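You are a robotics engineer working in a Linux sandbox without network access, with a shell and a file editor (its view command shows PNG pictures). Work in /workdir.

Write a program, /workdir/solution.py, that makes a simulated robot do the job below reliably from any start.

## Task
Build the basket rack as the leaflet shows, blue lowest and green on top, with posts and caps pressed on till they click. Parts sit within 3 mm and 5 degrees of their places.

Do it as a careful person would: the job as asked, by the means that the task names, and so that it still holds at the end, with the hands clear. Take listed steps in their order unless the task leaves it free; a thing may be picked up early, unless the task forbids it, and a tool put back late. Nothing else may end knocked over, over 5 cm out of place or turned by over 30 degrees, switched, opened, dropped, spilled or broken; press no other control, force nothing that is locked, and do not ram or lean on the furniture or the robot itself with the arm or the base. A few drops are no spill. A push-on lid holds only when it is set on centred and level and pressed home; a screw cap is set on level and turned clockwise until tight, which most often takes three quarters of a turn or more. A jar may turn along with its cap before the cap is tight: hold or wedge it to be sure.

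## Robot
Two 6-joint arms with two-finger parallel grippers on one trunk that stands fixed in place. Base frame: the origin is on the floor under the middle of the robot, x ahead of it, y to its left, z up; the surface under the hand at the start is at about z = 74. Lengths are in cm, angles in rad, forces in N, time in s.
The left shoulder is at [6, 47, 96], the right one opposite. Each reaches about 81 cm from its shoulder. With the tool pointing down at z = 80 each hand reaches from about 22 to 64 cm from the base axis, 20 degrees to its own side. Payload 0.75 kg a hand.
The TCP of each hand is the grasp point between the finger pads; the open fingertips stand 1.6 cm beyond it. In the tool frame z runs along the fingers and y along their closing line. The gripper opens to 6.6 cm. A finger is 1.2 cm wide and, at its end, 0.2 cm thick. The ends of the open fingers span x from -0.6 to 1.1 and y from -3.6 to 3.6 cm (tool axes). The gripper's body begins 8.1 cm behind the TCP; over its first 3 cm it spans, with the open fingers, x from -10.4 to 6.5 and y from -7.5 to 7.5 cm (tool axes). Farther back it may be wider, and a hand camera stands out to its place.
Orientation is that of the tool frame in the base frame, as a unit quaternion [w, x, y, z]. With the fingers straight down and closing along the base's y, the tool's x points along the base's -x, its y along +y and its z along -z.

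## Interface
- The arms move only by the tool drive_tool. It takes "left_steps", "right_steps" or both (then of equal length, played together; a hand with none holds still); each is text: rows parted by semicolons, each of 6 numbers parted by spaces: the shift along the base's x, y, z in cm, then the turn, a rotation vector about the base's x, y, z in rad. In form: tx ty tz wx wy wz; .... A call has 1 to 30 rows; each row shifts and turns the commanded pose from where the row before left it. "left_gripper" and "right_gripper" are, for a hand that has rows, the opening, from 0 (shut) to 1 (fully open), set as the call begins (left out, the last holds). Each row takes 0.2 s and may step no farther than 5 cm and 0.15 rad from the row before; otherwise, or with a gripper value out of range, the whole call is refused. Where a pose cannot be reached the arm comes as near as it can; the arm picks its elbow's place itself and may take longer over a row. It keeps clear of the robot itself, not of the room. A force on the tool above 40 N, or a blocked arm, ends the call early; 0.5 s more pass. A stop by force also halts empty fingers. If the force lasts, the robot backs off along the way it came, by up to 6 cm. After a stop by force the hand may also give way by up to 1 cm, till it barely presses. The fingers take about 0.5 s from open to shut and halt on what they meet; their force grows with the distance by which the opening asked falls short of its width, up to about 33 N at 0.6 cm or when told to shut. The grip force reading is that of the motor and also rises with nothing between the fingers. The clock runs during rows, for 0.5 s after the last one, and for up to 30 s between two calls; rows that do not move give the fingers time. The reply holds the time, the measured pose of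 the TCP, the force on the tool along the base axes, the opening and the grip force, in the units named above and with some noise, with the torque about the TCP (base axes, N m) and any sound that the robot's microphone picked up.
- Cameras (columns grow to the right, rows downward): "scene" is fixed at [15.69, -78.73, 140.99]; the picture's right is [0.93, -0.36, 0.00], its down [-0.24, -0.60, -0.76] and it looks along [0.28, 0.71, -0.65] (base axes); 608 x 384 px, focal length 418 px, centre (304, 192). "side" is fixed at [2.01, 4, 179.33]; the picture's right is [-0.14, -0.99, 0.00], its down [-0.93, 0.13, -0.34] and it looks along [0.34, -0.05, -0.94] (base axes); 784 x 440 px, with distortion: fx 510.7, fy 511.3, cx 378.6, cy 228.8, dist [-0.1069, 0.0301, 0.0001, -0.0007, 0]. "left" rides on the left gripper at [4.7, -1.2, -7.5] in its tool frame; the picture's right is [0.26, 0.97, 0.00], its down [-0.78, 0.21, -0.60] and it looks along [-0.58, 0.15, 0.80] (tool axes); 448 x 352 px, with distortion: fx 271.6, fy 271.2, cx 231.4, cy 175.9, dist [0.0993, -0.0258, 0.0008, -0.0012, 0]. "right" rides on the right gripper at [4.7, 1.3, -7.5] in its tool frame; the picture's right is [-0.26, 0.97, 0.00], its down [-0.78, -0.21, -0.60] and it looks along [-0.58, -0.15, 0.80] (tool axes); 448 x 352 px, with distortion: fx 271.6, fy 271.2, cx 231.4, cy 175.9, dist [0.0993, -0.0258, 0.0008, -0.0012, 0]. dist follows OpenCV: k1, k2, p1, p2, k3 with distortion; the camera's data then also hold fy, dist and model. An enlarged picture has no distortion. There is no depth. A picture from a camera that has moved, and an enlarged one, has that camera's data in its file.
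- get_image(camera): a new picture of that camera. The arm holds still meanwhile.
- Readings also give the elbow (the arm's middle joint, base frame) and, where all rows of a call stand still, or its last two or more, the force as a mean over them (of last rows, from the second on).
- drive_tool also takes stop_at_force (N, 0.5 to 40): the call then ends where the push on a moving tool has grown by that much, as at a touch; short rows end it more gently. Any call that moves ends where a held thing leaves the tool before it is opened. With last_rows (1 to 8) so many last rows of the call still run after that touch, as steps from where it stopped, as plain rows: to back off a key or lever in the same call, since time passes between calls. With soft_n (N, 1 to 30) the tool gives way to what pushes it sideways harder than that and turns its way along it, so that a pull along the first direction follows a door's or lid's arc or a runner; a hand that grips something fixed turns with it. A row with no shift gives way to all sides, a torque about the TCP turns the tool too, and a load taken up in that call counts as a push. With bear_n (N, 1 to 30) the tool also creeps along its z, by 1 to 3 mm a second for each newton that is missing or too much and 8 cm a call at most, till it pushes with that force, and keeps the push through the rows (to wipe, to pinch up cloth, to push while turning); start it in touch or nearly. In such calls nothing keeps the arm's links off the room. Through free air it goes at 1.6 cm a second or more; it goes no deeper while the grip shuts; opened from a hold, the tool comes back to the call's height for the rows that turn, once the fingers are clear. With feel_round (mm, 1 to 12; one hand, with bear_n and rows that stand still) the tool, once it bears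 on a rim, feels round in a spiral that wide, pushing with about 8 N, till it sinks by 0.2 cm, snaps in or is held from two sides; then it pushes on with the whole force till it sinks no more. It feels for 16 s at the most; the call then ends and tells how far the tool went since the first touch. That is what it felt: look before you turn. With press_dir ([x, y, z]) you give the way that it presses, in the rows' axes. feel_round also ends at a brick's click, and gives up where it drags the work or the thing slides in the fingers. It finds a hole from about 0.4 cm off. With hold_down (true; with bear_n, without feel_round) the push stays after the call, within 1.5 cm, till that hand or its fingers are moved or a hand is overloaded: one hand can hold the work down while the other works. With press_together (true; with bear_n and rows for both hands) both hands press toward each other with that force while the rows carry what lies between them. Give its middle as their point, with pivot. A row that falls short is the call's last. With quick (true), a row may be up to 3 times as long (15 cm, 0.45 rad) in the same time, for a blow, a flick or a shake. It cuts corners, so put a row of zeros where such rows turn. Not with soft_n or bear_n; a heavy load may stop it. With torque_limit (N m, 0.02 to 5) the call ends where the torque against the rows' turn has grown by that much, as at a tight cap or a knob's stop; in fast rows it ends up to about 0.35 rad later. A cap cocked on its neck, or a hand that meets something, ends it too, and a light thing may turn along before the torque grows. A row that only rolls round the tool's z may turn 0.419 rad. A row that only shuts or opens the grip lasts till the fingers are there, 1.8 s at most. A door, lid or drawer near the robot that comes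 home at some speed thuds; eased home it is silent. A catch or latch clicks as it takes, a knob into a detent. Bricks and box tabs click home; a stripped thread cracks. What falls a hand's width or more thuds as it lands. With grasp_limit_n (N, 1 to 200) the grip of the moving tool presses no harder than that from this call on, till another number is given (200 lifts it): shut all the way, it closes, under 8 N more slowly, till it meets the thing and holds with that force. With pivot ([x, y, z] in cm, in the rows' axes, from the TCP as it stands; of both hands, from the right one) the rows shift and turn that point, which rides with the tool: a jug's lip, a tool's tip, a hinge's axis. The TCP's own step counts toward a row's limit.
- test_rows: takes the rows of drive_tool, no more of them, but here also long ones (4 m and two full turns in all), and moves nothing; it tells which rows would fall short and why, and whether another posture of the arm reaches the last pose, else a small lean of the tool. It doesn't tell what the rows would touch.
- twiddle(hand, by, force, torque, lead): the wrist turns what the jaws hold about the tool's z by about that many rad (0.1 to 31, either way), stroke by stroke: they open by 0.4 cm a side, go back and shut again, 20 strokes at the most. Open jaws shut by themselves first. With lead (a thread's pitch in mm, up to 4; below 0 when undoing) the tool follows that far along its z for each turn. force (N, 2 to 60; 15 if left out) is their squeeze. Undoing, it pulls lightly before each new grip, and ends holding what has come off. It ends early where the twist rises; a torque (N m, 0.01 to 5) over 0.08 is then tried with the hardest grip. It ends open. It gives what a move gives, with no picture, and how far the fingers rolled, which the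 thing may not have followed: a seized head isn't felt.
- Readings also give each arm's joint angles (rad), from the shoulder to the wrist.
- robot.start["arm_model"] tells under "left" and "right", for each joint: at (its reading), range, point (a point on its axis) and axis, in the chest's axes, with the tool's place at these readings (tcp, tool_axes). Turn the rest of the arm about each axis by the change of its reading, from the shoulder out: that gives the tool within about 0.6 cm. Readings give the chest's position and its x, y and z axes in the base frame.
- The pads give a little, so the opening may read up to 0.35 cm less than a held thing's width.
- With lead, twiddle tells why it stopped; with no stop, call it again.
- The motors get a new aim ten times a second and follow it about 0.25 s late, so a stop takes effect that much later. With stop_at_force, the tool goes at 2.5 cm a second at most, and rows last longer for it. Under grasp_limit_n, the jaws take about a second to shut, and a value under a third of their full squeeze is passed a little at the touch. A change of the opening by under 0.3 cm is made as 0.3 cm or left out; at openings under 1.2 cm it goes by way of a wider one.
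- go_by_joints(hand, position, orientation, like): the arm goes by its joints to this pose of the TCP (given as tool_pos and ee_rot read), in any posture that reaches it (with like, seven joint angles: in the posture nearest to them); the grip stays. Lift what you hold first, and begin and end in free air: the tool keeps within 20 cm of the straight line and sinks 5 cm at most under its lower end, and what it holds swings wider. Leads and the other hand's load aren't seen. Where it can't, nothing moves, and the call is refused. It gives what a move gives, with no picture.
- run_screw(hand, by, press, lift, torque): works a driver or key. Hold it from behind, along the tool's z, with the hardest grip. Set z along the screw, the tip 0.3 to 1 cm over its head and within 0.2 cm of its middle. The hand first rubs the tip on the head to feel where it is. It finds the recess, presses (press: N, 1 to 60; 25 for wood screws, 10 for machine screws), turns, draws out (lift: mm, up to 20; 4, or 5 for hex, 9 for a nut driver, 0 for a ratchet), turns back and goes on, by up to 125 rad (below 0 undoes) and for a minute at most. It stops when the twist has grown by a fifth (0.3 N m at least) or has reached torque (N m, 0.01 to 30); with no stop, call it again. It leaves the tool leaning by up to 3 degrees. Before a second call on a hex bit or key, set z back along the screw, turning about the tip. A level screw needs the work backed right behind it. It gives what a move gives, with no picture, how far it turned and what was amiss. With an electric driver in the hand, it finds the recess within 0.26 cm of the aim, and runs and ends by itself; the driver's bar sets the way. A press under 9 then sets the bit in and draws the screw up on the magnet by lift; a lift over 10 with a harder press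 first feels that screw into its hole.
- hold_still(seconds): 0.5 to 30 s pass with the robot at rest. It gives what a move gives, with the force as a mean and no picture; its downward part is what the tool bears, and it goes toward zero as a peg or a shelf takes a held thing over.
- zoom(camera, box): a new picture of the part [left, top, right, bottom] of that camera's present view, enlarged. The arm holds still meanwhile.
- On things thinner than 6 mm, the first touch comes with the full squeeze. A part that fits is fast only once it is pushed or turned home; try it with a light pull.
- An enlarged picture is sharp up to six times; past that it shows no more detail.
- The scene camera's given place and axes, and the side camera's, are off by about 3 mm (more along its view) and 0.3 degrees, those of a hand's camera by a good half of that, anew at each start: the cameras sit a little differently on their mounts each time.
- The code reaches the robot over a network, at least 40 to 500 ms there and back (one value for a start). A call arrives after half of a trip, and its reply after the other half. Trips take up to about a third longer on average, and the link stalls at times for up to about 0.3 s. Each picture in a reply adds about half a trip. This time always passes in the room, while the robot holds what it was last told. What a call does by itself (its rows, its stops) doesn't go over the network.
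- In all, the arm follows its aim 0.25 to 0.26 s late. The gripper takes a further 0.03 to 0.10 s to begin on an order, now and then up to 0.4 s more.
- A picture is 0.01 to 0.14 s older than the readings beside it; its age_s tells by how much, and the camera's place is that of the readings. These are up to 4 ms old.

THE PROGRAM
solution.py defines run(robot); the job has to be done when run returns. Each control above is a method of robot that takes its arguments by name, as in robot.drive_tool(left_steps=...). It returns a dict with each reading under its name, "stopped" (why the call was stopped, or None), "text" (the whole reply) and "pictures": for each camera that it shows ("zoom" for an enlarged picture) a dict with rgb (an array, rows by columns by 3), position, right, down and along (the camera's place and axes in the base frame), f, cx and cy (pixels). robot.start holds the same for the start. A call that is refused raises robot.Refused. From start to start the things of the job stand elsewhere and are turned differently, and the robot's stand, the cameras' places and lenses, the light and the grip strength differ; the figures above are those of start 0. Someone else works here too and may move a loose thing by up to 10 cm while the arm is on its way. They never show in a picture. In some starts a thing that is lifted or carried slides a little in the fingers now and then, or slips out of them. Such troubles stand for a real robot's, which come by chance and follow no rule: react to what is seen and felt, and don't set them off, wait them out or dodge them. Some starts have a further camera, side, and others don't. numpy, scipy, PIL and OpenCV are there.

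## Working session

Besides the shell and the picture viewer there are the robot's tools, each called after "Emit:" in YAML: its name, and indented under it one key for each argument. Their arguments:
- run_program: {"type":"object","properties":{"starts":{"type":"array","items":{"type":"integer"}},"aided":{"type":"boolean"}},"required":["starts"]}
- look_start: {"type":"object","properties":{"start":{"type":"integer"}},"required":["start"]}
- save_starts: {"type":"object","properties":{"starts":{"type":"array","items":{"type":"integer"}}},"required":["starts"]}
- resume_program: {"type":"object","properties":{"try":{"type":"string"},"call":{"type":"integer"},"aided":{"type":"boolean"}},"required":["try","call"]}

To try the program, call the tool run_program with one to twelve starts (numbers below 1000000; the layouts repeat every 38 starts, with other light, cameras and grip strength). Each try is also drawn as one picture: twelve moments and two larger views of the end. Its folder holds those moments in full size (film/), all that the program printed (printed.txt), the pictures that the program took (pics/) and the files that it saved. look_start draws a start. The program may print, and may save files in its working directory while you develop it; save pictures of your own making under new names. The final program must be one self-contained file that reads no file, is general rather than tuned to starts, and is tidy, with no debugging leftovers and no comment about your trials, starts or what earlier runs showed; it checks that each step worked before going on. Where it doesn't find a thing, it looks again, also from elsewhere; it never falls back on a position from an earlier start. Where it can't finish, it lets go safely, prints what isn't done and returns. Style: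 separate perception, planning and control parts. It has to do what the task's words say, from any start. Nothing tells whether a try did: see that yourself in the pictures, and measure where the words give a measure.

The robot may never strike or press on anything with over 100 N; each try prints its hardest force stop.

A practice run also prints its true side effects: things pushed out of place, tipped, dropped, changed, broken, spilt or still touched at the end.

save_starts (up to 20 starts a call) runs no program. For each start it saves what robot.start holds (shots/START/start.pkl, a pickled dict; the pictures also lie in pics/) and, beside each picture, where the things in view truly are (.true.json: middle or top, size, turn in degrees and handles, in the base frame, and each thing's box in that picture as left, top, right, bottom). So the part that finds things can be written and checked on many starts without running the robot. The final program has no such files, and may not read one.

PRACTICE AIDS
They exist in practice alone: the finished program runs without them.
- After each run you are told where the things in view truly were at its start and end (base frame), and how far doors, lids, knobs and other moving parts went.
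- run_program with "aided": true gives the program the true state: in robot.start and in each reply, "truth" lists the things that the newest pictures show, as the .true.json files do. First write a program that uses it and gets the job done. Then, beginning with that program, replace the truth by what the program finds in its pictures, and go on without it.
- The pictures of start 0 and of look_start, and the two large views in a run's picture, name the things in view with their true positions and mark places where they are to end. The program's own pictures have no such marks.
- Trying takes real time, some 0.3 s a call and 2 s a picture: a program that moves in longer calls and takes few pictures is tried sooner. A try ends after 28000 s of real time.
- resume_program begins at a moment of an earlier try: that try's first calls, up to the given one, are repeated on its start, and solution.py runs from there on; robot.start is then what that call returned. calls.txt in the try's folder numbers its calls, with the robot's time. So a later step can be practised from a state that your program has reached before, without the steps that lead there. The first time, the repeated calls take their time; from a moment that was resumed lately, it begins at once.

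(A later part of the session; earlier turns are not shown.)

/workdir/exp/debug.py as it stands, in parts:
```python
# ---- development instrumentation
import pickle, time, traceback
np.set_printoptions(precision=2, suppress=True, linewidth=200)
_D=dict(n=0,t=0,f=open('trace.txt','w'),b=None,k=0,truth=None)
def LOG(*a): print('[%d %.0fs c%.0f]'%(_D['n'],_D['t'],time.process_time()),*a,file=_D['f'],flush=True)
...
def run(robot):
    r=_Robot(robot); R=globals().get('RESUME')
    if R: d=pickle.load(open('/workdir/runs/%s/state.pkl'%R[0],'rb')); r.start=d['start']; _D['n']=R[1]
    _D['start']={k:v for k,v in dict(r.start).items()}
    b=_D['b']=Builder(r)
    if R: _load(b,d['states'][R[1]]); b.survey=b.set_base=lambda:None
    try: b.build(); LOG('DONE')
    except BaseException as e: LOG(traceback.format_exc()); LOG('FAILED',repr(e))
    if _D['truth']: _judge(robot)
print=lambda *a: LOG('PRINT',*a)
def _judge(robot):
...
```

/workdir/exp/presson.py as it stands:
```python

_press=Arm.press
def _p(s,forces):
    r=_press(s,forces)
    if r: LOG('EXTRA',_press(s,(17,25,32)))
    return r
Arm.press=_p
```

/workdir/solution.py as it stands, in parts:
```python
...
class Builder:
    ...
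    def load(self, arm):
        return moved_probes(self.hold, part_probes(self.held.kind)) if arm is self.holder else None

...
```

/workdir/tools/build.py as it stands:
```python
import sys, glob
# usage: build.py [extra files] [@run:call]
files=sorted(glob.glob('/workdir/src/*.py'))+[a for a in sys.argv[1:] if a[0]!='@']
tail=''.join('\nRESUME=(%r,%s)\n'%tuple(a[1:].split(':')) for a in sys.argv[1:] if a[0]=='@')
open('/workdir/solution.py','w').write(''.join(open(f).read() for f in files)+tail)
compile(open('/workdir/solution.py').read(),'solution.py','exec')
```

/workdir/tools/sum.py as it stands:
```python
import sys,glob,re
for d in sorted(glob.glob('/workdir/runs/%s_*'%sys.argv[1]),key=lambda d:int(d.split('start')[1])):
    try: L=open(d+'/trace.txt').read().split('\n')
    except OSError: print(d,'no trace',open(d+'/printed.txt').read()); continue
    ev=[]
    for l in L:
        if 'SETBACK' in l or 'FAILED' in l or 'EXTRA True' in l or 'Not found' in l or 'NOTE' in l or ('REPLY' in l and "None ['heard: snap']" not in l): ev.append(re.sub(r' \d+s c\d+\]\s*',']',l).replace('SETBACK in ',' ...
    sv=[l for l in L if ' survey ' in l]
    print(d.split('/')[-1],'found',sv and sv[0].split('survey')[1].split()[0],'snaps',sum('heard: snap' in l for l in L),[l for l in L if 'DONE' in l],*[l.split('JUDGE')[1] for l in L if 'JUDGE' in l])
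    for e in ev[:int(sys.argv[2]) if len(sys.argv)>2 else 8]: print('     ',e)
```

Emit:
run_program:
  starts: [3,4,5,6,7,8,9,11]
  aided: true

```text
start 3: the program crashed; ended at 82 s after 42 calls; force stops 0; side effects: none; picture: runs/013_start3/film.png
truly, at the start (base frame, cm): rack basket middle [55.0, 0.8, 76.8], turned -59.0 degrees; rack basket middle [54.0, 32.0, 76.8], turned -90.0 degrees; rack basket middle [61.8, -24.6, 76.8], turned 0.0 degrees; basket divider middle [34.1, -0.2, 76.0], turned -66.0 degrees; hook-on cup middle [30.8, 29.7, 76.5], turned -13.0 degrees; hook-on cup middle [46.0, -30.9, 76.5], turned 0.0 degrees; rack post middle [52.6, 49.6, 75.0], turned -63.0 degrees; rack post middle [33.8, 10.8, 75.0], turned 141.0 degrees; rack post middle [39.1, 21.5, 75.0], turned -82.0 degrees; rack post middle [39.0, 44.7, 75.0], turned -109.0 degrees; rack post middle [33.9, -20.0, 75.0], turned 8.0 degrees; rack post middle [35.2, -39.8, 75.0], turned 103.0 degrees; rack post middle [36.0, -26.6, 75.0], turned -39.0 degrees; rack post middle [56.9, -38.9, 75.0], turned -61.0 degrees; corner cap middle [40.4, 33.6, 75.2], turned 63.0 degrees; corner cap middle [29.5, -11.9, 75.2], turned 171.0 degrees
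truly, at the end (base frame, cm): rack basket middle [55.0, 0.8, 76.8], turned -59.0 degrees; rack basket middle [54.0, 32.0, 76.8], turned -90.0 degrees; rack basket middle [61.8, -24.6, 76.8], turned 0.0 degrees; basket divider middle [34.1, -0.2, 76.0], turned -66.0 degrees; hook-on cup middle [30.8, 29.7, 76.5], turned -13.0 degrees; hook-on cup middle [46.0, -30.9, 76.5], turned 0.0 degrees; rack post middle [52.6, 49.6, 75.0], turned -63.0 degrees; rack post middle [33.8, 10.8, 75.0], turned 141.0 degrees; rack post middle [39.1, 21.5, 75.0], turned -82.0 degrees; rack post middle [39.0, 44.7, 75.0], turned -109.0 degrees; rack post middle [33.9, -20.0, 75.0], turned 8.0 degrees; rack post middle [35.2, -39.8, 75.0], turned 103.0 degrees; rack post middle [36.0, -26.6, 75.0], turned -39.0 degrees; rack post middle [56.9, -38.9, 75.0], turned -61.0 degrees; corner cap middle [40.4, 33.6, 75.2], turned 63.0 degrees; corner cap middle [29.5, -11.9, 75.2], turned 171.0 degrees
Traceback (most recent call last):
  File "solution.py", line 2392, in run
    try: b.build(); LOG('DONE')
         ~~~~~~~^^
  File "solution.py", line 2290, in build
    self.survey()
    ~~~~~~~~~~~^^
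  File "solution.py", line 2337, in g
    if after: LOG('  ',name,after(s,r,*a))
              ~~~^^^^^^^^^^^^^^^^^^^^^^^^^
  File "solution.py", line 2307, in LOG
    def LOG(*a): print('[%d %.0fs c%.0f]'%(_D['n'],_D['t'],time.process_time()),*a,file=_D['f'],flush=True)
                 ~~~~~^^^^^^^^^^^^^^^^^^^^^^^^^^^^^^^^^^^^^^^^^^^^^^^^^^^^^^^^^^^^^^^^^^^^^^^^^^^^^^^^^^^^^
TypeError: <lambda>() got an unexpected keyword argument 'file'

During handling of the above exception, another exception occurred:

Traceback (most recent call last):
  File "solution.py", line 2393, in run
    except BaseException as e: LOG(traceback.format_exc()); LOG('FAILED',repr(e))
                               ~~~^^^^^^^^^^^^^^^^^^^^^^^^
  File "solution.py", line 2307, in LOG
    def LOG(*a): print('[%d %.0fs c%.0f]'%(_D['n'],_D['t'],time.process_time()),*a,file=_D['f'],flush=True)
                 ~~~~~^^^^^^^^^^^^^^^^^^^^^^^^^^^^^^^^^^^^^^^^^^^^^^^^^^^^^^^^^^^^^^^^^^^^^^^^^^^^^^^^^^^^^
TypeError: <lambda>() got an unexpected keyword argument 'file'

start 4: the program crashed; ended at 75 s after 42 calls; force stops 0; side effects: none; picture: runs/013_start4/film.png
truly, at the start (base frame, cm): rack basket middle [52.0, -7.0, 76.8], turned -90.0 degrees; rack basket middle [55.0, 23.1, 76.8], turned -90.0 degrees; rack basket middle [59.6, -36.5, 76.8], turned 167.0 degrees; basket divider middle [33.6, 12.3, 76.0], turned 142.0 degrees; hook-on cup middle [30.2, 22.9, 76.5], turned -140.0 degrees; hook-on cup middle [41.9, -32.7, 76.5], turned 64.0 degrees; rack post middle [43.9, 9.7, 75.0], turned -82.0 degrees; rack post middle [30.7, 3.1, 75.0], turned -159.0 degrees; rack post middle [41.6, 24.4, 75.0], turned 79.0 degrees; rack post middle [31.5, 42.3, 75.0],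 turned 123.0 degrees; rack post middle [36.3, -6.7, 75.0], turned 148.0 degrees; rack post middle [41.2, -22.4, 75.0], turned -123.0 degrees; rack post middle [41.0, -44.8, 75.0], turned -64.0 degrees; rack post middle [31.1, -24.3, 75.0], turned -113.0 degrees; corner cap middle [64.5, 9.0, 75.2], turned -78.0 degrees; corner cap middle [40.7, 0.3, 75.2], turned 68.0 degrees
truly, at the end (base frame, cm): rack basket middle [52.0, -7.0, 76.8], turned -90.0 degrees; rack basket middle [55.0, 23.1, 76.8], turned -90.0 degrees; rack basket middle [59.6, -36.5, 76.8], turned 167.0 degrees; basket divider middle [33.6, 12.3, 76.0], turned 142.0 degrees; hook-on cup middle [30.2, 22.9, 76.5], turned -140.0 degrees; hook-on cup middle [41.9, -32.7, 76.5], turned 64.0 degrees; rack post middle [43.9, 9.7, 75.0], turned -82.0 degrees; rack post middle [30.7, 3.1, 75.0], turned -159.0 degrees; rack post middle [41.6, 24.4, 75.0], turned 79.0 degrees; rack post middle [31.5, 42.3, 75.0], turned 123.0 degrees; rack post middle [36.3, -6.7, 75.0], turned 148.0 degrees; rack post middle [41.2, -22.4, 75.0], turned -123.0 degrees; rack post middle [41.0, -44.8, 75.0], turned -64.0 degrees; rack post middle [31.1, -24.3, 75.0], turned -113.0 degrees; corner cap middle [64.5, 9.0, 75.2], turned -78.0 degrees; corner cap middle [40.7, 0.3, 75.2], turned 68.0 degrees
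Traceback (most recent call last):
  File "solution.py", line 2392, in run
    try: b.build(); LOG('DONE')
         ~~~~~~~^^
  File "solution.py", line 2290, in build
    self.survey()
    ~~~~~~~~~~~^^
  File "solution.py", line 2337, in g
    if after: LOG('  ',name,after(s,r,*a))
              ~~~^^^^^^^^^^^^^^^^^^^^^^^^^
  File "solution.py", line 2307, in LOG
    def LOG(*a): print('[%d %.0fs c%.0f]'%(_D['n'],_D['t'],time.process_time()),*a,file=_D['f'],flush=True)
                 ~~~~~^^^^^^^^^^^^^^^^^^^^^^^^^^^^^^^^^^^^^^^^^^^^^^^^^^^^^^^^^^^^^^^^^^^^^^^^^^^^^^^^^^^^^
TypeError: <lambda>() got an unexpected keyword argument 'file'

During handling of the above exception, another exception occurred:

Traceback (most recent call last):
  File "solution.py", line 2393, in run
    except BaseException as e: LOG(traceback.format_exc()); LOG('FAILED',repr(e))
                               ~~~^^^^^^^^^^^^^^^^^^^^^^^^
  File "solution.py", line 2307, in LOG
    def LOG(*a): print('[%d %.0fs c%.0f]'%(_D['n'],_D['t'],time.process_time()),*a,file=_D['f'],flush=True)
                 ~~~~~^^^^^^^^^^^^^^^^^^^^^^^^^^^^^^^^^^^^^^^^^^^^^^^^^^^^^^^^^^^^^^^^^^^^^^^^^^^^^^^^^^^^^
TypeError: <lambda>() got an unexpected keyword argument 'file'

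start 5: the program crashed; ended at 94 s after 42 calls; force stops 0; side effects: none; picture: runs/013_start5/film.png
truly, at the start (base frame, cm): rack basket middle [49.1, 1.0, 76.8], turned -176.0 degrees; rack basket middle [53.4, 34.3, 76.8], turned -89.0 degrees; rack basket middle [58.7, -40.0, 76.8], turned 110.0 degrees; basket divider middle [32.5, 7.0, 76.0], turned -71.0 degrees; hook-on cup middle [33.7, 22.0, 76.5], turned 84.0 degrees; hook-on cup middle [30.0, -11.3, 76.5], turned 29.0 degrees; rack post middle [67.2, 21.6, 75.0], turned 94.0 degrees; rack post middle [35.4, 33.2, 75.0], turned -91.0 degrees; rack post middle [28.3, 37.7, 75.0], turned 11.0 degrees; rack post middle [45.5, 15.2, 75.0], turned -13.0 degrees; rack post middle [33.2, -40.0, 75.0], turned -35.0 degrees; rack post middle [43.2, -25.4, 75.0], turned 66.0 degrees; rack post middle [59.9, -22.7, 75.0], turned 9.0 degrees; rack post middle [33.0, -21.6, 75.0], turned 26.0 degrees; corner cap middle [28.2, 45.0, 75.2], turned -140.0 degrees; corner cap middle [46.9, -13.1, 75.2], turned 22.0 degrees
truly, at the end (base frame, cm): rack basket middle [49.1, 1.0, 76.8], turned -176.0 degrees; rack basket middle [53.4, 34.3, 76.8], turned -89.0 degrees; rack basket middle [58.7, -40.0, 76.8], turned 110.0 degrees; basket divider middle [32.5, 7.0, 76.0], turned -71.0 degrees; hook-on cup middle [33.7, 22.0, 76.5], turned 84.0 degrees; hook-on cup middle [30.0, -11.3, 76.5], turned 29.0 degrees; rack post middle [67.2, 21.6, 75.0], turned 94.0 degrees; rack post middle [35.4, 33.2, 75.0], turned -91.0 degrees; rack post middle [28.3, 37.7, 75.0], turned 11.0 degrees; rack post middle [45.5, 15.2, 75.0], turned -13.0 degrees; rack post middle [33.2, -40.0, 75.0],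 turned -35.0 degrees; rack post middle [43.2, -25.4, 75.0], turned 66.0 degrees; rack post middle [59.9, -22.7, 75.0], turned 9.0 degrees; rack post middle [33.0, -21.6, 75.0], turned 26.0 degrees; corner cap middle [28.2, 45.0, 75.2], turned -140.0 degrees; corner cap middle [46.9, -13.1, 75.2], turned 22.0 degrees
Traceback (most recent call last):
  File "solution.py", line 2392, in run
    try: b.build(); LOG('DONE')
         ~~~~~~~^^
  File "solution.py", line 2290, in build
    self.survey()
    ~~~~~~~~~~~^^
  File "solution.py", line 2337, in g
    if after: LOG('  ',name,after(s,r,*a))
              ~~~^^^^^^^^^^^^^^^^^^^^^^^^^
  File "solution.py", line 2307, in LOG
    def LOG(*a): print('[%d %.0fs c%.0f]'%(_D['n'],_D['t'],time.process_time()),*a,file=_D['f'],flush=True)
                 ~~~~~^^^^^^^^^^^^^^^^^^^^^^^^^^^^^^^^^^^^^^^^^^^^^^^^^^^^^^^^^^^^^^^^^^^^^^^^^^^^^^^^^^^^^
TypeError: <lambda>() got an unexpected keyword argument 'file'

During handling of the above exception, another exception occurred:

Traceback (most recent call last):
  File "solution.py", line 2393, in run
    except BaseException as e: LOG(traceback.format_exc()); LOG('FAILED',repr(e))
                               ~~~^^^^^^^^^^^^^^^^^^^^^^^^
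  File "solution.py", line 2307, in LOG
    def LOG(*a): print('[%d %.0fs c%.0f]'%(_D['n'],_D['t'],time.process_time()),*a,file=_D['f'],flush=True)
                 ~~~~~^^^^^^^^^^^^^^^^^^^^^^^^^^^^^^^^^^^^^^^^^^^^^^^^^^^^^^^^^^^^^^^^^^^^^^^^^^^^^^^^^^^^^
TypeError: <lambda>() got an unexpected keyword argument 'file'

start 6: the program crashed; ended at 81 s after 42 calls; force stops 0; side effects: none; picture: runs/013_start6/film.png
truly, at the start (base frame, cm): rack basket middle [56.6, 3.5, 76.8], turned 2.0 degrees; rack basket middle [54.9, 23.9, 76.8], turned -87.0 degrees; rack basket middle [64.3, -31.7, 76.8], turned 22.0 degrees; basket divider middle [66.2, -7.8, 76.0], turned -2.0 degrees; hook-on cup middle [36.1, 21.9, 76.5], turned 84.0 degrees; hook-on cup middle [44.3, -29.2, 76.5], turned -75.0 degrees; rack post middle [39.0, 1.1, 75.0], turned 83.0 degrees; rack post middle [32.7, 14.4, 75.0], turned 158.0 degrees; rack post middle [38.0, 41.1, 75.0], turned -144.0 degrees; rack post middle [36.7, 30.7, 75.0], turned 47.0 degrees; rack post middle [39.0, -13.8, 75.0], turned -27.0 degrees; rack post middle [29.4, -11.5, 75.0], turned 102.0 degrees; rack post middle [40.3, -40.8, 75.0], turned 10.0 degrees; rack post middle [51.0, -47.7, 75.0], turned -119.0 degrees; corner cap middle [50.0, -15.1, 75.2], turned -99.0 degrees; corner cap middle [42.3, 11.6, 75.2], turned 60.0 degrees
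truly, at the end (base frame, cm): rack basket middle [56.6, 3.5, 76.8], turned 2.0 degrees; rack basket middle [54.9, 23.9, 76.8], turned -87.0 degrees; rack basket middle [64.3, -31.7, 76.8], turned 22.0 degrees; basket divider middle [66.2, -7.8, 76.0], turned -2.0 degrees; hook-on cup middle [36.1, 21.9, 76.5], turned 84.0 degrees; hook-on cup middle [44.3, -29.2, 76.5], turned -75.0 degrees; rack post middle [39.0, 1.1, 75.0], turned 83.0 degrees; rack post middle [32.7, 14.4, 75.0], turned 158.0 degrees; rack post middle [38.0, 41.1, 75.0], turned -144.0 degrees; rack post middle [36.7, 30.7, 75.0], turned 47.0 degrees; rack post middle [39.0, -13.8, 75.0], turned -27.0 degrees; rack post middle [29.4, -11.5, 75.0], turned 102.0 degrees; rack post middle [40.3, -40.8, 75.0], turned 10.0 degrees; rack post middle [51.0, -47.7, 75.0], turned -119.0 degrees; corner cap middle [50.0, -15.1, 75.2], turned -99.0 degrees; corner cap middle [42.3, 11.6, 75.2], turned 60.0 degrees
Traceback (most recent call last):
  File "solution.py", line 2392, in run
    try: b.build(); LOG('DONE')
         ~~~~~~~^^
  File "solution.py", line 2290, in build
    self.survey()
    ~~~~~~~~~~~^^
  File "solution.py", line 2337, in g
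    if after: LOG('  ',name,after(s,r,*a))
              ~~~^^^^^^^^^^^^^^^^^^^^^^^^^
  File "solution.py", line 2307, in LOG
    def LOG(*a): print('[%d %.0fs c%.0f]'%(_D['n'],_D['t'],time.process_time()),*a,file=_D['f'],flush=True)
                 ~~~~~^^^^^^^^^^^^^^^^^^^^^^^^^^^^^^^^^^^^^^^^^^^^^^^^^^^^^^^^^^^^^^^^^^^^^^^^^^^^^^^^^^^^^
TypeError: <lambda>() got an unexpected keyword argument 'file'

During handling of the above exception, another exception occurred:

Traceback (most recent call last):
  File "solution.py", line 2393, in run
    except BaseException as e: LOG(traceback.format_exc()); LOG('FAILED',repr(e))
                               ~~~^^^^^^^^^^^^^^^^^^^^^^^^
  File "solution.py", line 2307, in LOG
    def LOG(*a): print('[%d %.0fs c%.0f]'%(_D['n'],_D['t'],time.process_time()),*a,file=_D['f'],flush=True)
                 ~~~~~^^^^^^^^^^^^^^^^^^^^^^^^^^^^^^^^^^^^^^^^^^^^^^^^^^^^^^^^^^^^^^^^^^^^^^^^^^^^^^^^^^^^^
TypeError: <lambda>() got an unexpected keyword argument 'file'

start 7: the program crashed; ended at 80 s after 42 calls; force stops 0; side effects: none; picture: runs/013_start7/film.png
truly, at the start (base frame, cm): rack basket middle [47.0, -2.0, 76.8], turned -90.0 degrees; rack basket middle [47.6, 27.8, 76.8], turned -95.0 degrees; rack basket middle [65.1, -29.6, 76.8], turned -29.0 degrees; basket divider middle [22.6, -9.5, 76.0], turned -80.0 degrees; hook-on cup middle [30.6, 45.8, 76.5], turned 79.0 degrees; hook-on cup middle [36.2, -30.0, 76.5], turned 54.0 degrees; rack post middle [25.8, 24.4, 75.0], turned 149.0 degrees; rack post middle [28.7, 34.0, 75.0], turned -41.0 degrees; rack post middle [34.6, 12.8, 75.0], turned -102.0 degrees; rack post middle [53.0, 11.4, 75.0], turned 41.0 degrees; rack post middle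 [47.5, -26.3, 75.0], turned -56.0 degrees; rack post middle [26.5, 3.8, 75.0], turned -165.0 degrees; rack post middle [36.3, -17.4, 75.0], turned -60.0 degrees; rack post middle [34.3, -40.4, 75.0], turned -163.0 degrees; corner cap middle [35.8, 24.5, 75.2], turned 83.0 degrees; corner cap middle [42.2, 13.1, 75.2], turned 173.0 degrees
truly, at the end (base frame, cm): rack basket middle [47.0, -2.0, 76.8], turned -90.0 degrees; rack basket middle [47.6, 27.8, 76.8], turned -95.0 degrees; rack basket middle [65.1, -29.6, 76.8], turned -29.0 degrees; basket divider middle [22.6, -9.5, 76.0], turned -80.0 degrees; hook-on cup middle [30.6, 45.8, 76.5], turned 79.0 degrees; hook-on cup middle [36.2, -30.0, 76.5], turned 54.0 degrees; rack post middle [25.8, 24.4, 75.0], turned 149.0 degrees; rack post middle [28.7, 34.0, 75.0], turned -41.0 degrees; rack post middle [34.6, 12.8, 75.0], turned -102.0 degrees; rack post middle [53.0, 11.4, 75.0], turned 41.0 degrees; rack post middle [47.5, -26.3, 75.0], turned -56.0 degrees; rack post middle [26.5, 3.8, 75.0], turned -165.0 degrees; rack post middle [36.3, -17.4, 75.0], turned -60.0 degrees; rack post middle [34.3, -40.4, 75.0], turned -163.0 degrees; corner cap middle [35.8, 24.5, 75.2], turned 83.0 degrees; corner cap middle [42.2, 13.1, 75.2], turned 173.0 degrees
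Traceback (most recent call last):
  File "solution.py", line 2392, in run
    try: b.build(); LOG('DONE')
         ~~~~~~~^^
  File "solution.py", line 2290, in build
    self.survey()
    ~~~~~~~~~~~^^
  File "solution.py", line 2337, in g
    if after: LOG('  ',name,after(s,r,*a))
              ~~~^^^^^^^^^^^^^^^^^^^^^^^^^
  File "solution.py", line 2307, in LOG
    def LOG(*a): print('[%d %.0fs c%.0f]'%(_D['n'],_D['t'],time.process_time()),*a,file=_D['f'],flush=True)
                 ~~~~~^^^^^^^^^^^^^^^^^^^^^^^^^^^^^^^^^^^^^^^^^^^^^^^^^^^^^^^^^^^^^^^^^^^^^^^^^^^^^^^^^^^^^
TypeError: <lambda>() got an unexpected keyword argument 'file'

During handling of the above exception, another exception occurred:

Traceback (most recent call last):
  File "solution.py", line 2393, in run
    except BaseException as e: LOG(traceback.format_exc()); LOG('FAILED',repr(e))
                               ~~~^^^^^^^^^^^^^^^^^^^^^^^^
  File "solution.py", line 2307, in LOG
    def LOG(*a): print('[%d %.0fs c%.0f]'%(_D['n'],_D['t'],time.process_time()),*a,file=_D['f'],flush=True)
                 ~~~~~^^^^^^^^^^^^^^^^^^^^^^^^^^^^^^^^^^^^^^^^^^^^^^^^^^^^^^^^^^^^^^^^^^^^^^^^^^^^^^^^^^^^^
TypeError: <lambda>() got an unexpected keyword argument 'file'

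start 8: the program crashed; ended at 88 s after 42 calls; force stops 0; side effects: none; picture: runs/013_start8/film.png
truly, at the start (base frame, cm): rack basket middle [54.9, -2.1, 76.8], turned -82.0 degrees; rack basket middle [61.3, 32.3, 76.8], turned -76.0 degrees; rack basket middle [66.5, -29.4, 76.8], turned -137.0 degrees; basket divider middle [38.6, 6.1, 76.0], turned -86.0 degrees; hook-on cup middle [34.5, 25.6, 76.5], turned 54.0 degrees; hook-on cup middle [40.8, -50.0, 76.5], turned 116.0 degrees; rack post middle [32.7, 15.3, 75.0], turned 2.0 degrees; rack post middle [37.4, 39.5, 75.0], turned 114.0 degrees; rack post middle [47.3, 28.3, 75.0], turned -78.0 degrees; rack post middle [45.9, 42.1, 75.0], turned -60.0 degrees; rack post middle [45.5, -39.6, 75.0], turned -146.0 degrees; rack post middle [38.6, -24.3, 75.0], turned 54.0 degrees; rack post middle [29.6, -26.4, 75.0], turned 85.0 degrees; rack post middle [34.0, -36.8, 75.0], turned -140.0 degrees; corner cap middle [42.6, 0.2, 75.2], turned -172.0 degrees; corner cap middle [61.3, 15.3, 75.2], turned -91.0 degrees
truly, at the end (base frame, cm): rack basket middle [54.9, -2.1, 76.8], turned -82.0 degrees; rack basket middle [61.3, 32.3, 76.8], turned -76.0 degrees; rack basket middle [66.5, -29.4, 76.8], turned -137.0 degrees; basket divider middle [38.6, 6.1, 76.0], turned -86.0 degrees; hook-on cup middle [34.5, 25.6, 76.5], turned 54.0 degrees; hook-on cup middle [40.8, -50.0, 76.5], turned 116.0 degrees; rack post middle [32.7, 15.3, 75.0], turned 2.0 degrees; rack post middle [37.4, 39.5, 75.0], turned 114.0 degrees; rack post middle [47.3, 28.3, 75.0], turned -78.0 degrees; rack post middle [45.9, 42.1, 75.0], turned -60.0 degrees; rack post middle [45.5, -39.6,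 75.0], turned -146.0 degrees; rack post middle [38.6, -24.3, 75.0], turned 54.0 degrees; rack post middle [29.6, -26.4, 75.0], turned 85.0 degrees; rack post middle [34.0, -36.8, 75.0], turned -140.0 degrees; corner cap middle [42.6, 0.2, 75.2], turned -172.0 degrees; corner cap middle [61.3, 15.3, 75.2], turned -91.0 degrees
Traceback (most recent call last):
  File "solution.py", line 2392, in run
    try: b.build(); LOG('DONE')
         ~~~~~~~^^
  File "solution.py", line 2290, in build
    self.survey()
    ~~~~~~~~~~~^^
  File "solution.py", line 2337, in g
    if after: LOG('  ',name,after(s,r,*a))
              ~~~^^^^^^^^^^^^^^^^^^^^^^^^^
  File "solution.py", line 2307, in LOG
    def LOG(*a): print('[%d %.0fs c%.0f]'%(_D['n'],_D['t'],time.process_time()),*a,file=_D['f'],flush=True)
                 ~~~~~^^^^^^^^^^^^^^^^^^^^^^^^^^^^^^^^^^^^^^^^^^^^^^^^^^^^^^^^^^^^^^^^^^^^^^^^^^^^^^^^^^^^^
TypeError: <lambda>() got an unexpected keyword argument 'file'

During handling of the above exception, another exception occurred:

Traceback (most recent call last):
  File "solution.py", line 2393, in run
    except BaseException as e: LOG(traceback.format_exc()); LOG('FAILED',repr(e))
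                               ~~~^^^^^^^^^^^^^^^^^^^^^^^^
  File "solution.py", line 2307, in LOG
    def LOG(*a): print('[%d %.0fs c%.0f]'%(_D['n'],_D['t'],time.process_time()),*a,file=_D['f'],flush=True)
                 ~~~~~^^^^^^^^^^^^^^^^^^^^^^^^^^^^^^^^^^^^^^^^^^^^^^^^^^^^^^^^^^^^^^^^^^^^^^^^^^^^^^^^^^^^^
TypeError: <lambda>() got an unexpected keyword argument 'file'

start 9: the program crashed; ended at 76 s after 42 calls; force stops 0; side effects: none; picture: runs/013_start9/film.png
truly, at the start (base frame, cm): rack basket middle [42.4, -0.1, 76.8], turned -180.0 degrees; rack basket middle [45.6, 34.3, 76.8], turned -95.0 degrees; rack basket middle [50.5, -32.5, 76.8], turned -81.0 degrees; basket divider middle [25.0, 16.8, 76.0], turned 1.0 degrees; hook-on cup middle [25.6, 46.7, 76.5], turned 124.0 degrees; hook-on cup middle [20.8, -21.8, 76.5], turned -170.0 degrees; rack post middle [52.8, 19.7, 75.0], turned -1.0 degrees; rack post middle [38.1, 17.2, 75.0], turned 149.0 degrees; rack post middle [30.7, 33.5, 75.0], turned -131.0 degrees; rack post middle [23.1, 30.7, 75.0], turned 90.0 degrees; rack post middle [23.0, -8.2, 75.0], turned 92.0 degrees; rack post middle [45.5, -15.3, 75.0], turned 132.0 degrees; rack post middle [32.4, -25.4, 75.0], turned -134.0 degrees; rack post middle [26.9, -40.5, 75.0], turned -48.0 degrees; corner cap middle [34.0, -15.3, 75.2], turned -174.0 degrees; corner cap middle [22.4, 0.6, 75.2], turned -58.0 degrees
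truly, at the end (base frame, cm): rack basket middle [42.4, -0.1, 76.8], turned -180.0 degrees; rack basket middle [45.6, 34.3, 76.8], turned -95.0 degrees; rack basket middle [50.5, -32.5, 76.8], turned -81.0 degrees; basket divider middle [25.0, 16.8, 76.0], turned 1.0 degrees; hook-on cup middle [25.6, 46.7, 76.5], turned 124.0 degrees; hook-on cup middle [20.8, -21.8, 76.5], turned -170.0 degrees; rack post middle [52.8, 19.7, 75.0], turned -1.0 degrees; rack post middle [38.1, 17.2, 75.0], turned 149.0 degrees; rack post middle [30.7, 33.5, 75.0], turned -131.0 degrees; rack post middle [23.1, 30.7, 75.0], turned 90.0 degrees; rack post middle [23.0, -8.2, 75.0], turned 92.0 degrees; rack post middle [45.5, -15.3, 75.0], turned 132.0 degrees; rack post middle [32.4, -25.4, 75.0], turned -134.0 degrees; rack post middle [26.9, -40.5, 75.0], turned -48.0 degrees; corner cap middle [34.0, -15.3, 75.2], turned -174.0 degrees; corner cap middle [22.4, 0.6, 75.2], turned -58.0 degrees
Traceback (most recent call last):
  File "solution.py", line 2392, in run
    try: b.build(); LOG('DONE')
         ~~~~~~~^^
  File "solution.py", line 2290, in build
    self.survey()
    ~~~~~~~~~~~^^
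  File "solution.py", line 2337, in g
    if after: LOG('  ',name,after(s,r,*a))
              ~~~^^^^^^^^^^^^^^^^^^^^^^^^^
  File "solution.py", line 2307, in LOG
    def LOG(*a): print('[%d %.0fs c%.0f]'%(_D['n'],_D['t'],time.process_time()),*a,file=_D['f'],flush=True)
                 ~~~~~^^^^^^^^^^^^^^^^^^^^^^^^^^^^^^^^^^^^^^^^^^^^^^^^^^^^^^^^^^^^^^^^^^^^^^^^^^^^^^^^^^^^^
TypeError: <lambda>() got an unexpected keyword argument 'file'

During handling of the above exception, another exception occurred:

Traceback (most recent call last):
  File "solution.py", line 2393, in run
    except BaseException as e: LOG(traceback.format_exc()); LOG('FAILED',repr(e))
                               ~~~^^^^^^^^^^^^^^^^^^^^^^^^
  File "solution.py", line 2307, in LOG
    def LOG(*a): print('[%d %.0fs c%.0f]'%(_D['n'],_D['t'],time.process_time()),*a,file=_D['f'],flush=True)
                 ~~~~~^^^^^^^^^^^^^^^^^^^^^^^^^^^^^^^^^^^^^^^^^^^^^^^^^^^^^^^^^^^^^^^^^^^^^^^^^^^^^^^^^^^^^
TypeError: <lambda>() got an unexpected keyword argument 'file'

start 11: the program crashed; ended at 88 s after 42 calls; force stops 0; side effects: none; picture: runs/013_start11/film.png
truly, at the start (base frame, cm): rack basket middle [59.1, -2.3, 76.8], turned -172.0 degrees; rack basket middle [57.1, 25.5, 76.8], turned 180.0 degrees; rack basket middle [64.3, -29.3, 76.8], turned 20.0 degrees; basket divider middle [36.2, 10.5, 76.0], turned -172.0 degrees; hook-on cup middle [34.3, 40.0, 76.5], turned -80.0 degrees; hook-on cup middle [30.2, -2.6, 76.5], turned 119.0 degrees; rack post middle [38.4, 30.0, 75.0], turned 81.0 degrees; rack post middle [53.5, 12.5, 75.0], turned 126.0 degrees; rack post middle [31.6, 21.0, 75.0], turned -96.0 degrees; rack post middle [47.2, 37.4, 75.0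], turned -17.0 degrees; rack post middle [28.5, -30.4, 75.0], turned -99.0 degrees; rack post middle [39.9, 2.3, 75.0], turned -57.0 degrees; rack post middle [55.3, -45.2, 75.0], turned 171.0 degrees; rack post middle [38.1, -25.9, 75.0], turned 79.0 degrees; corner cap middle [41.3, 22.3, 75.2], turned 9.0 degrees; corner cap middle [41.2, -5.4, 75.2], turned -17.0 degrees
truly, at the end (base frame, cm): rack basket middle [59.1, -2.3, 76.8], turned -172.0 degrees; rack basket middle [57.1, 25.5, 76.8], turned 180.0 degrees; rack basket middle [64.3, -29.3, 76.8], turned 20.0 degrees; basket divider middle [36.2, 10.5, 76.0], turned -172.0 degrees; hook-on cup middle [34.3, 40.0, 76.5], turned -80.0 degrees; hook-on cup middle [30.2, -2.6, 76.5], turned 119.0 degrees; rack post middle [38.4, 30.0, 75.0], turned 81.0 degrees; rack post middle [53.5, 12.5, 75.0], turned 126.0 degrees; rack post middle [31.6, 21.0, 75.0], turned -96.0 degrees; rack post middle [47.2, 37.4, 75.0], turned -17.0 degrees; rack post middle [28.5, -30.4, 75.0], turned -99.0 degrees; rack post middle [39.9, 2.3, 75.0], turned -57.0 degrees; rack post middle [55.3, -45.2, 75.0], turned 171.0 degrees; rack post middle [38.1, -25.9, 75.0], turned 79.0 degrees; corner cap middle [41.3, 22.3, 75.2], turned 9.0 degrees; corner cap middle [41.2, -5.4, 75.2], turned -17.0 degrees
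Traceback (most recent call last):
  File "solution.py", line 2392, in run
    try: b.build(); LOG('DONE')
         ~~~~~~~^^
  File "solution.py", line 2290, in build
    self.survey()
    ~~~~~~~~~~~^^
  File "solution.py", line 2337, in g
    if after: LOG('  ',name,after(s,r,*a))
              ~~~^^^^^^^^^^^^^^^^^^^^^^^^^
  File "solution.py", line 2307, in LOG
    def LOG(*a): print('[%d %.0fs c%.0f]'%(_D['n'],_D['t'],time.process_time()),*a,file=_D['f'],flush=True)
                 ~~~~~^^^^^^^^^^^^^^^^^^^^^^^^^^^^^^^^^^^^^^^^^^^^^^^^^^^^^^^^^^^^^^^^^^^^^^^^^^^^^^^^^^^^^
TypeError: <lambda>() got an unexpected keyword argument 'file'

During handling of the above exception, another exception occurred:

Traceback (most recent call last):
  File "solution.py", line 2393, in run
    except BaseException as e: LOG(traceback.format_exc()); LOG('FAILED',repr(e))
                               ~~~^^^^^^^^^^^^^^^^^^^^^^^^
  File "solution.py", line 2307, in LOG
    def LOG(*a): print('[%d %.0fs c%.0f]'%(_D['n'],_D['t'],time.process_time()),*a,file=_D['f'],flush=True)
                 ~~~~~^^^^^^^^^^^^^^^^^^^^^^^^^^^^^^^^^^^^^^^^^^^^^^^^^^^^^^^^^^^^^^^^^^^^^^^^^^^^^^^^^^^^^
TypeError: <lambda>() got an unexpected keyword argument 'file'
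```

```bash
cd /workdir; python tools/sum.py 013
```

```text
013_start3 found [] snaps 0 []
013_start4 found [] snaps 0 []
013_start5 found [] snaps 0 []
013_start6 found [] snaps 0 []
013_start7 found [] snaps 0 []
013_start8 found [] snaps 0 []
013_start9 found [] snaps 0 []
013_start11 found [] snaps 0 []
```

```bash
cd /workdir; python - <<'EOF'
p='exp/debug.py'; s=open(p).read()
s=s.replace("import pickle, time, traceback","import pickle, time, traceback, builtins").replace("def LOG(*a): print(","def LOG(*a): builtins.print(")
s=s.replace("    if _D['truth']: _judge(robot)\n","    try: _D['truth'] and _judge(robot)\n    except Exception: LOG(traceback.format_exc())\n")
open(p,'w').write(s)
EOF
cat > tools/smoke.py <<'EOF'
# runs the built solution.py against a stub robot (kinematics only, rendered nothing): catches name/type errors early
import runpy,pickle,os,sys,subprocess
os.makedirs('/workdir/tmp/smoke',exist_ok=True); os.chdir('/workdir/tmp/smoke')
g=runpy.run_path('/workdir/solution.py')
class R:
    start=pickle.load(open('/workdir/shots/0/start.pkl','rb'))
    class Refused(Exception): pass
    def __getattr__(s,n):
        def f(**k): raise s.Refused('stub')
        return f
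g['run'](R())
if os.path.exists('trace.txt'): print(open('trace.txt').read().strip().split('\n')[-1][:200])
import ast,builtins
tree=ast.parse(open('/workdir/solution.py').read())
names={n.id for n in ast.walk(tree) if isinstance(n,ast.Name) and not isinstance(n.ctx,ast.Load)}|{a.arg for a in ast.walk(tree) if isinstance(a,ast.arg)}|{n.name for n in ast.walk(tree) if isinstance(n,(ast.FunctionDef,ast.ClassDef,ast.ExceptHandler))}|set(g)|set(dir(builtins))
print('undefined:',{n.id for n in ast.walk(tree) if isinstance(n,ast.Name)}-names)
for c in [n for n in tree.body if isinstance(n,ast.ClassDef)]:
    have=set(dir(g[c.name]))|{n.attr for n in ast.walk(tree) if isinstance(n,ast.Attribute) and isinstance(n.ctx,ast.Store)}
    bad={n.attr for n in ast.walk(c) if isinstance(n,ast.Attribute) and isinstance(n.value,ast.Name) and n.value.id=='self'}-have
    if bad: print('missing attrs',c.name,bad)
EOF
python tools/build.py exp/debug.py exp/presson.py; python tools/smoke.py
```

```text
[1 0s c0] FAILED Setback('the left arm refused: stub')
undefined: set()
```

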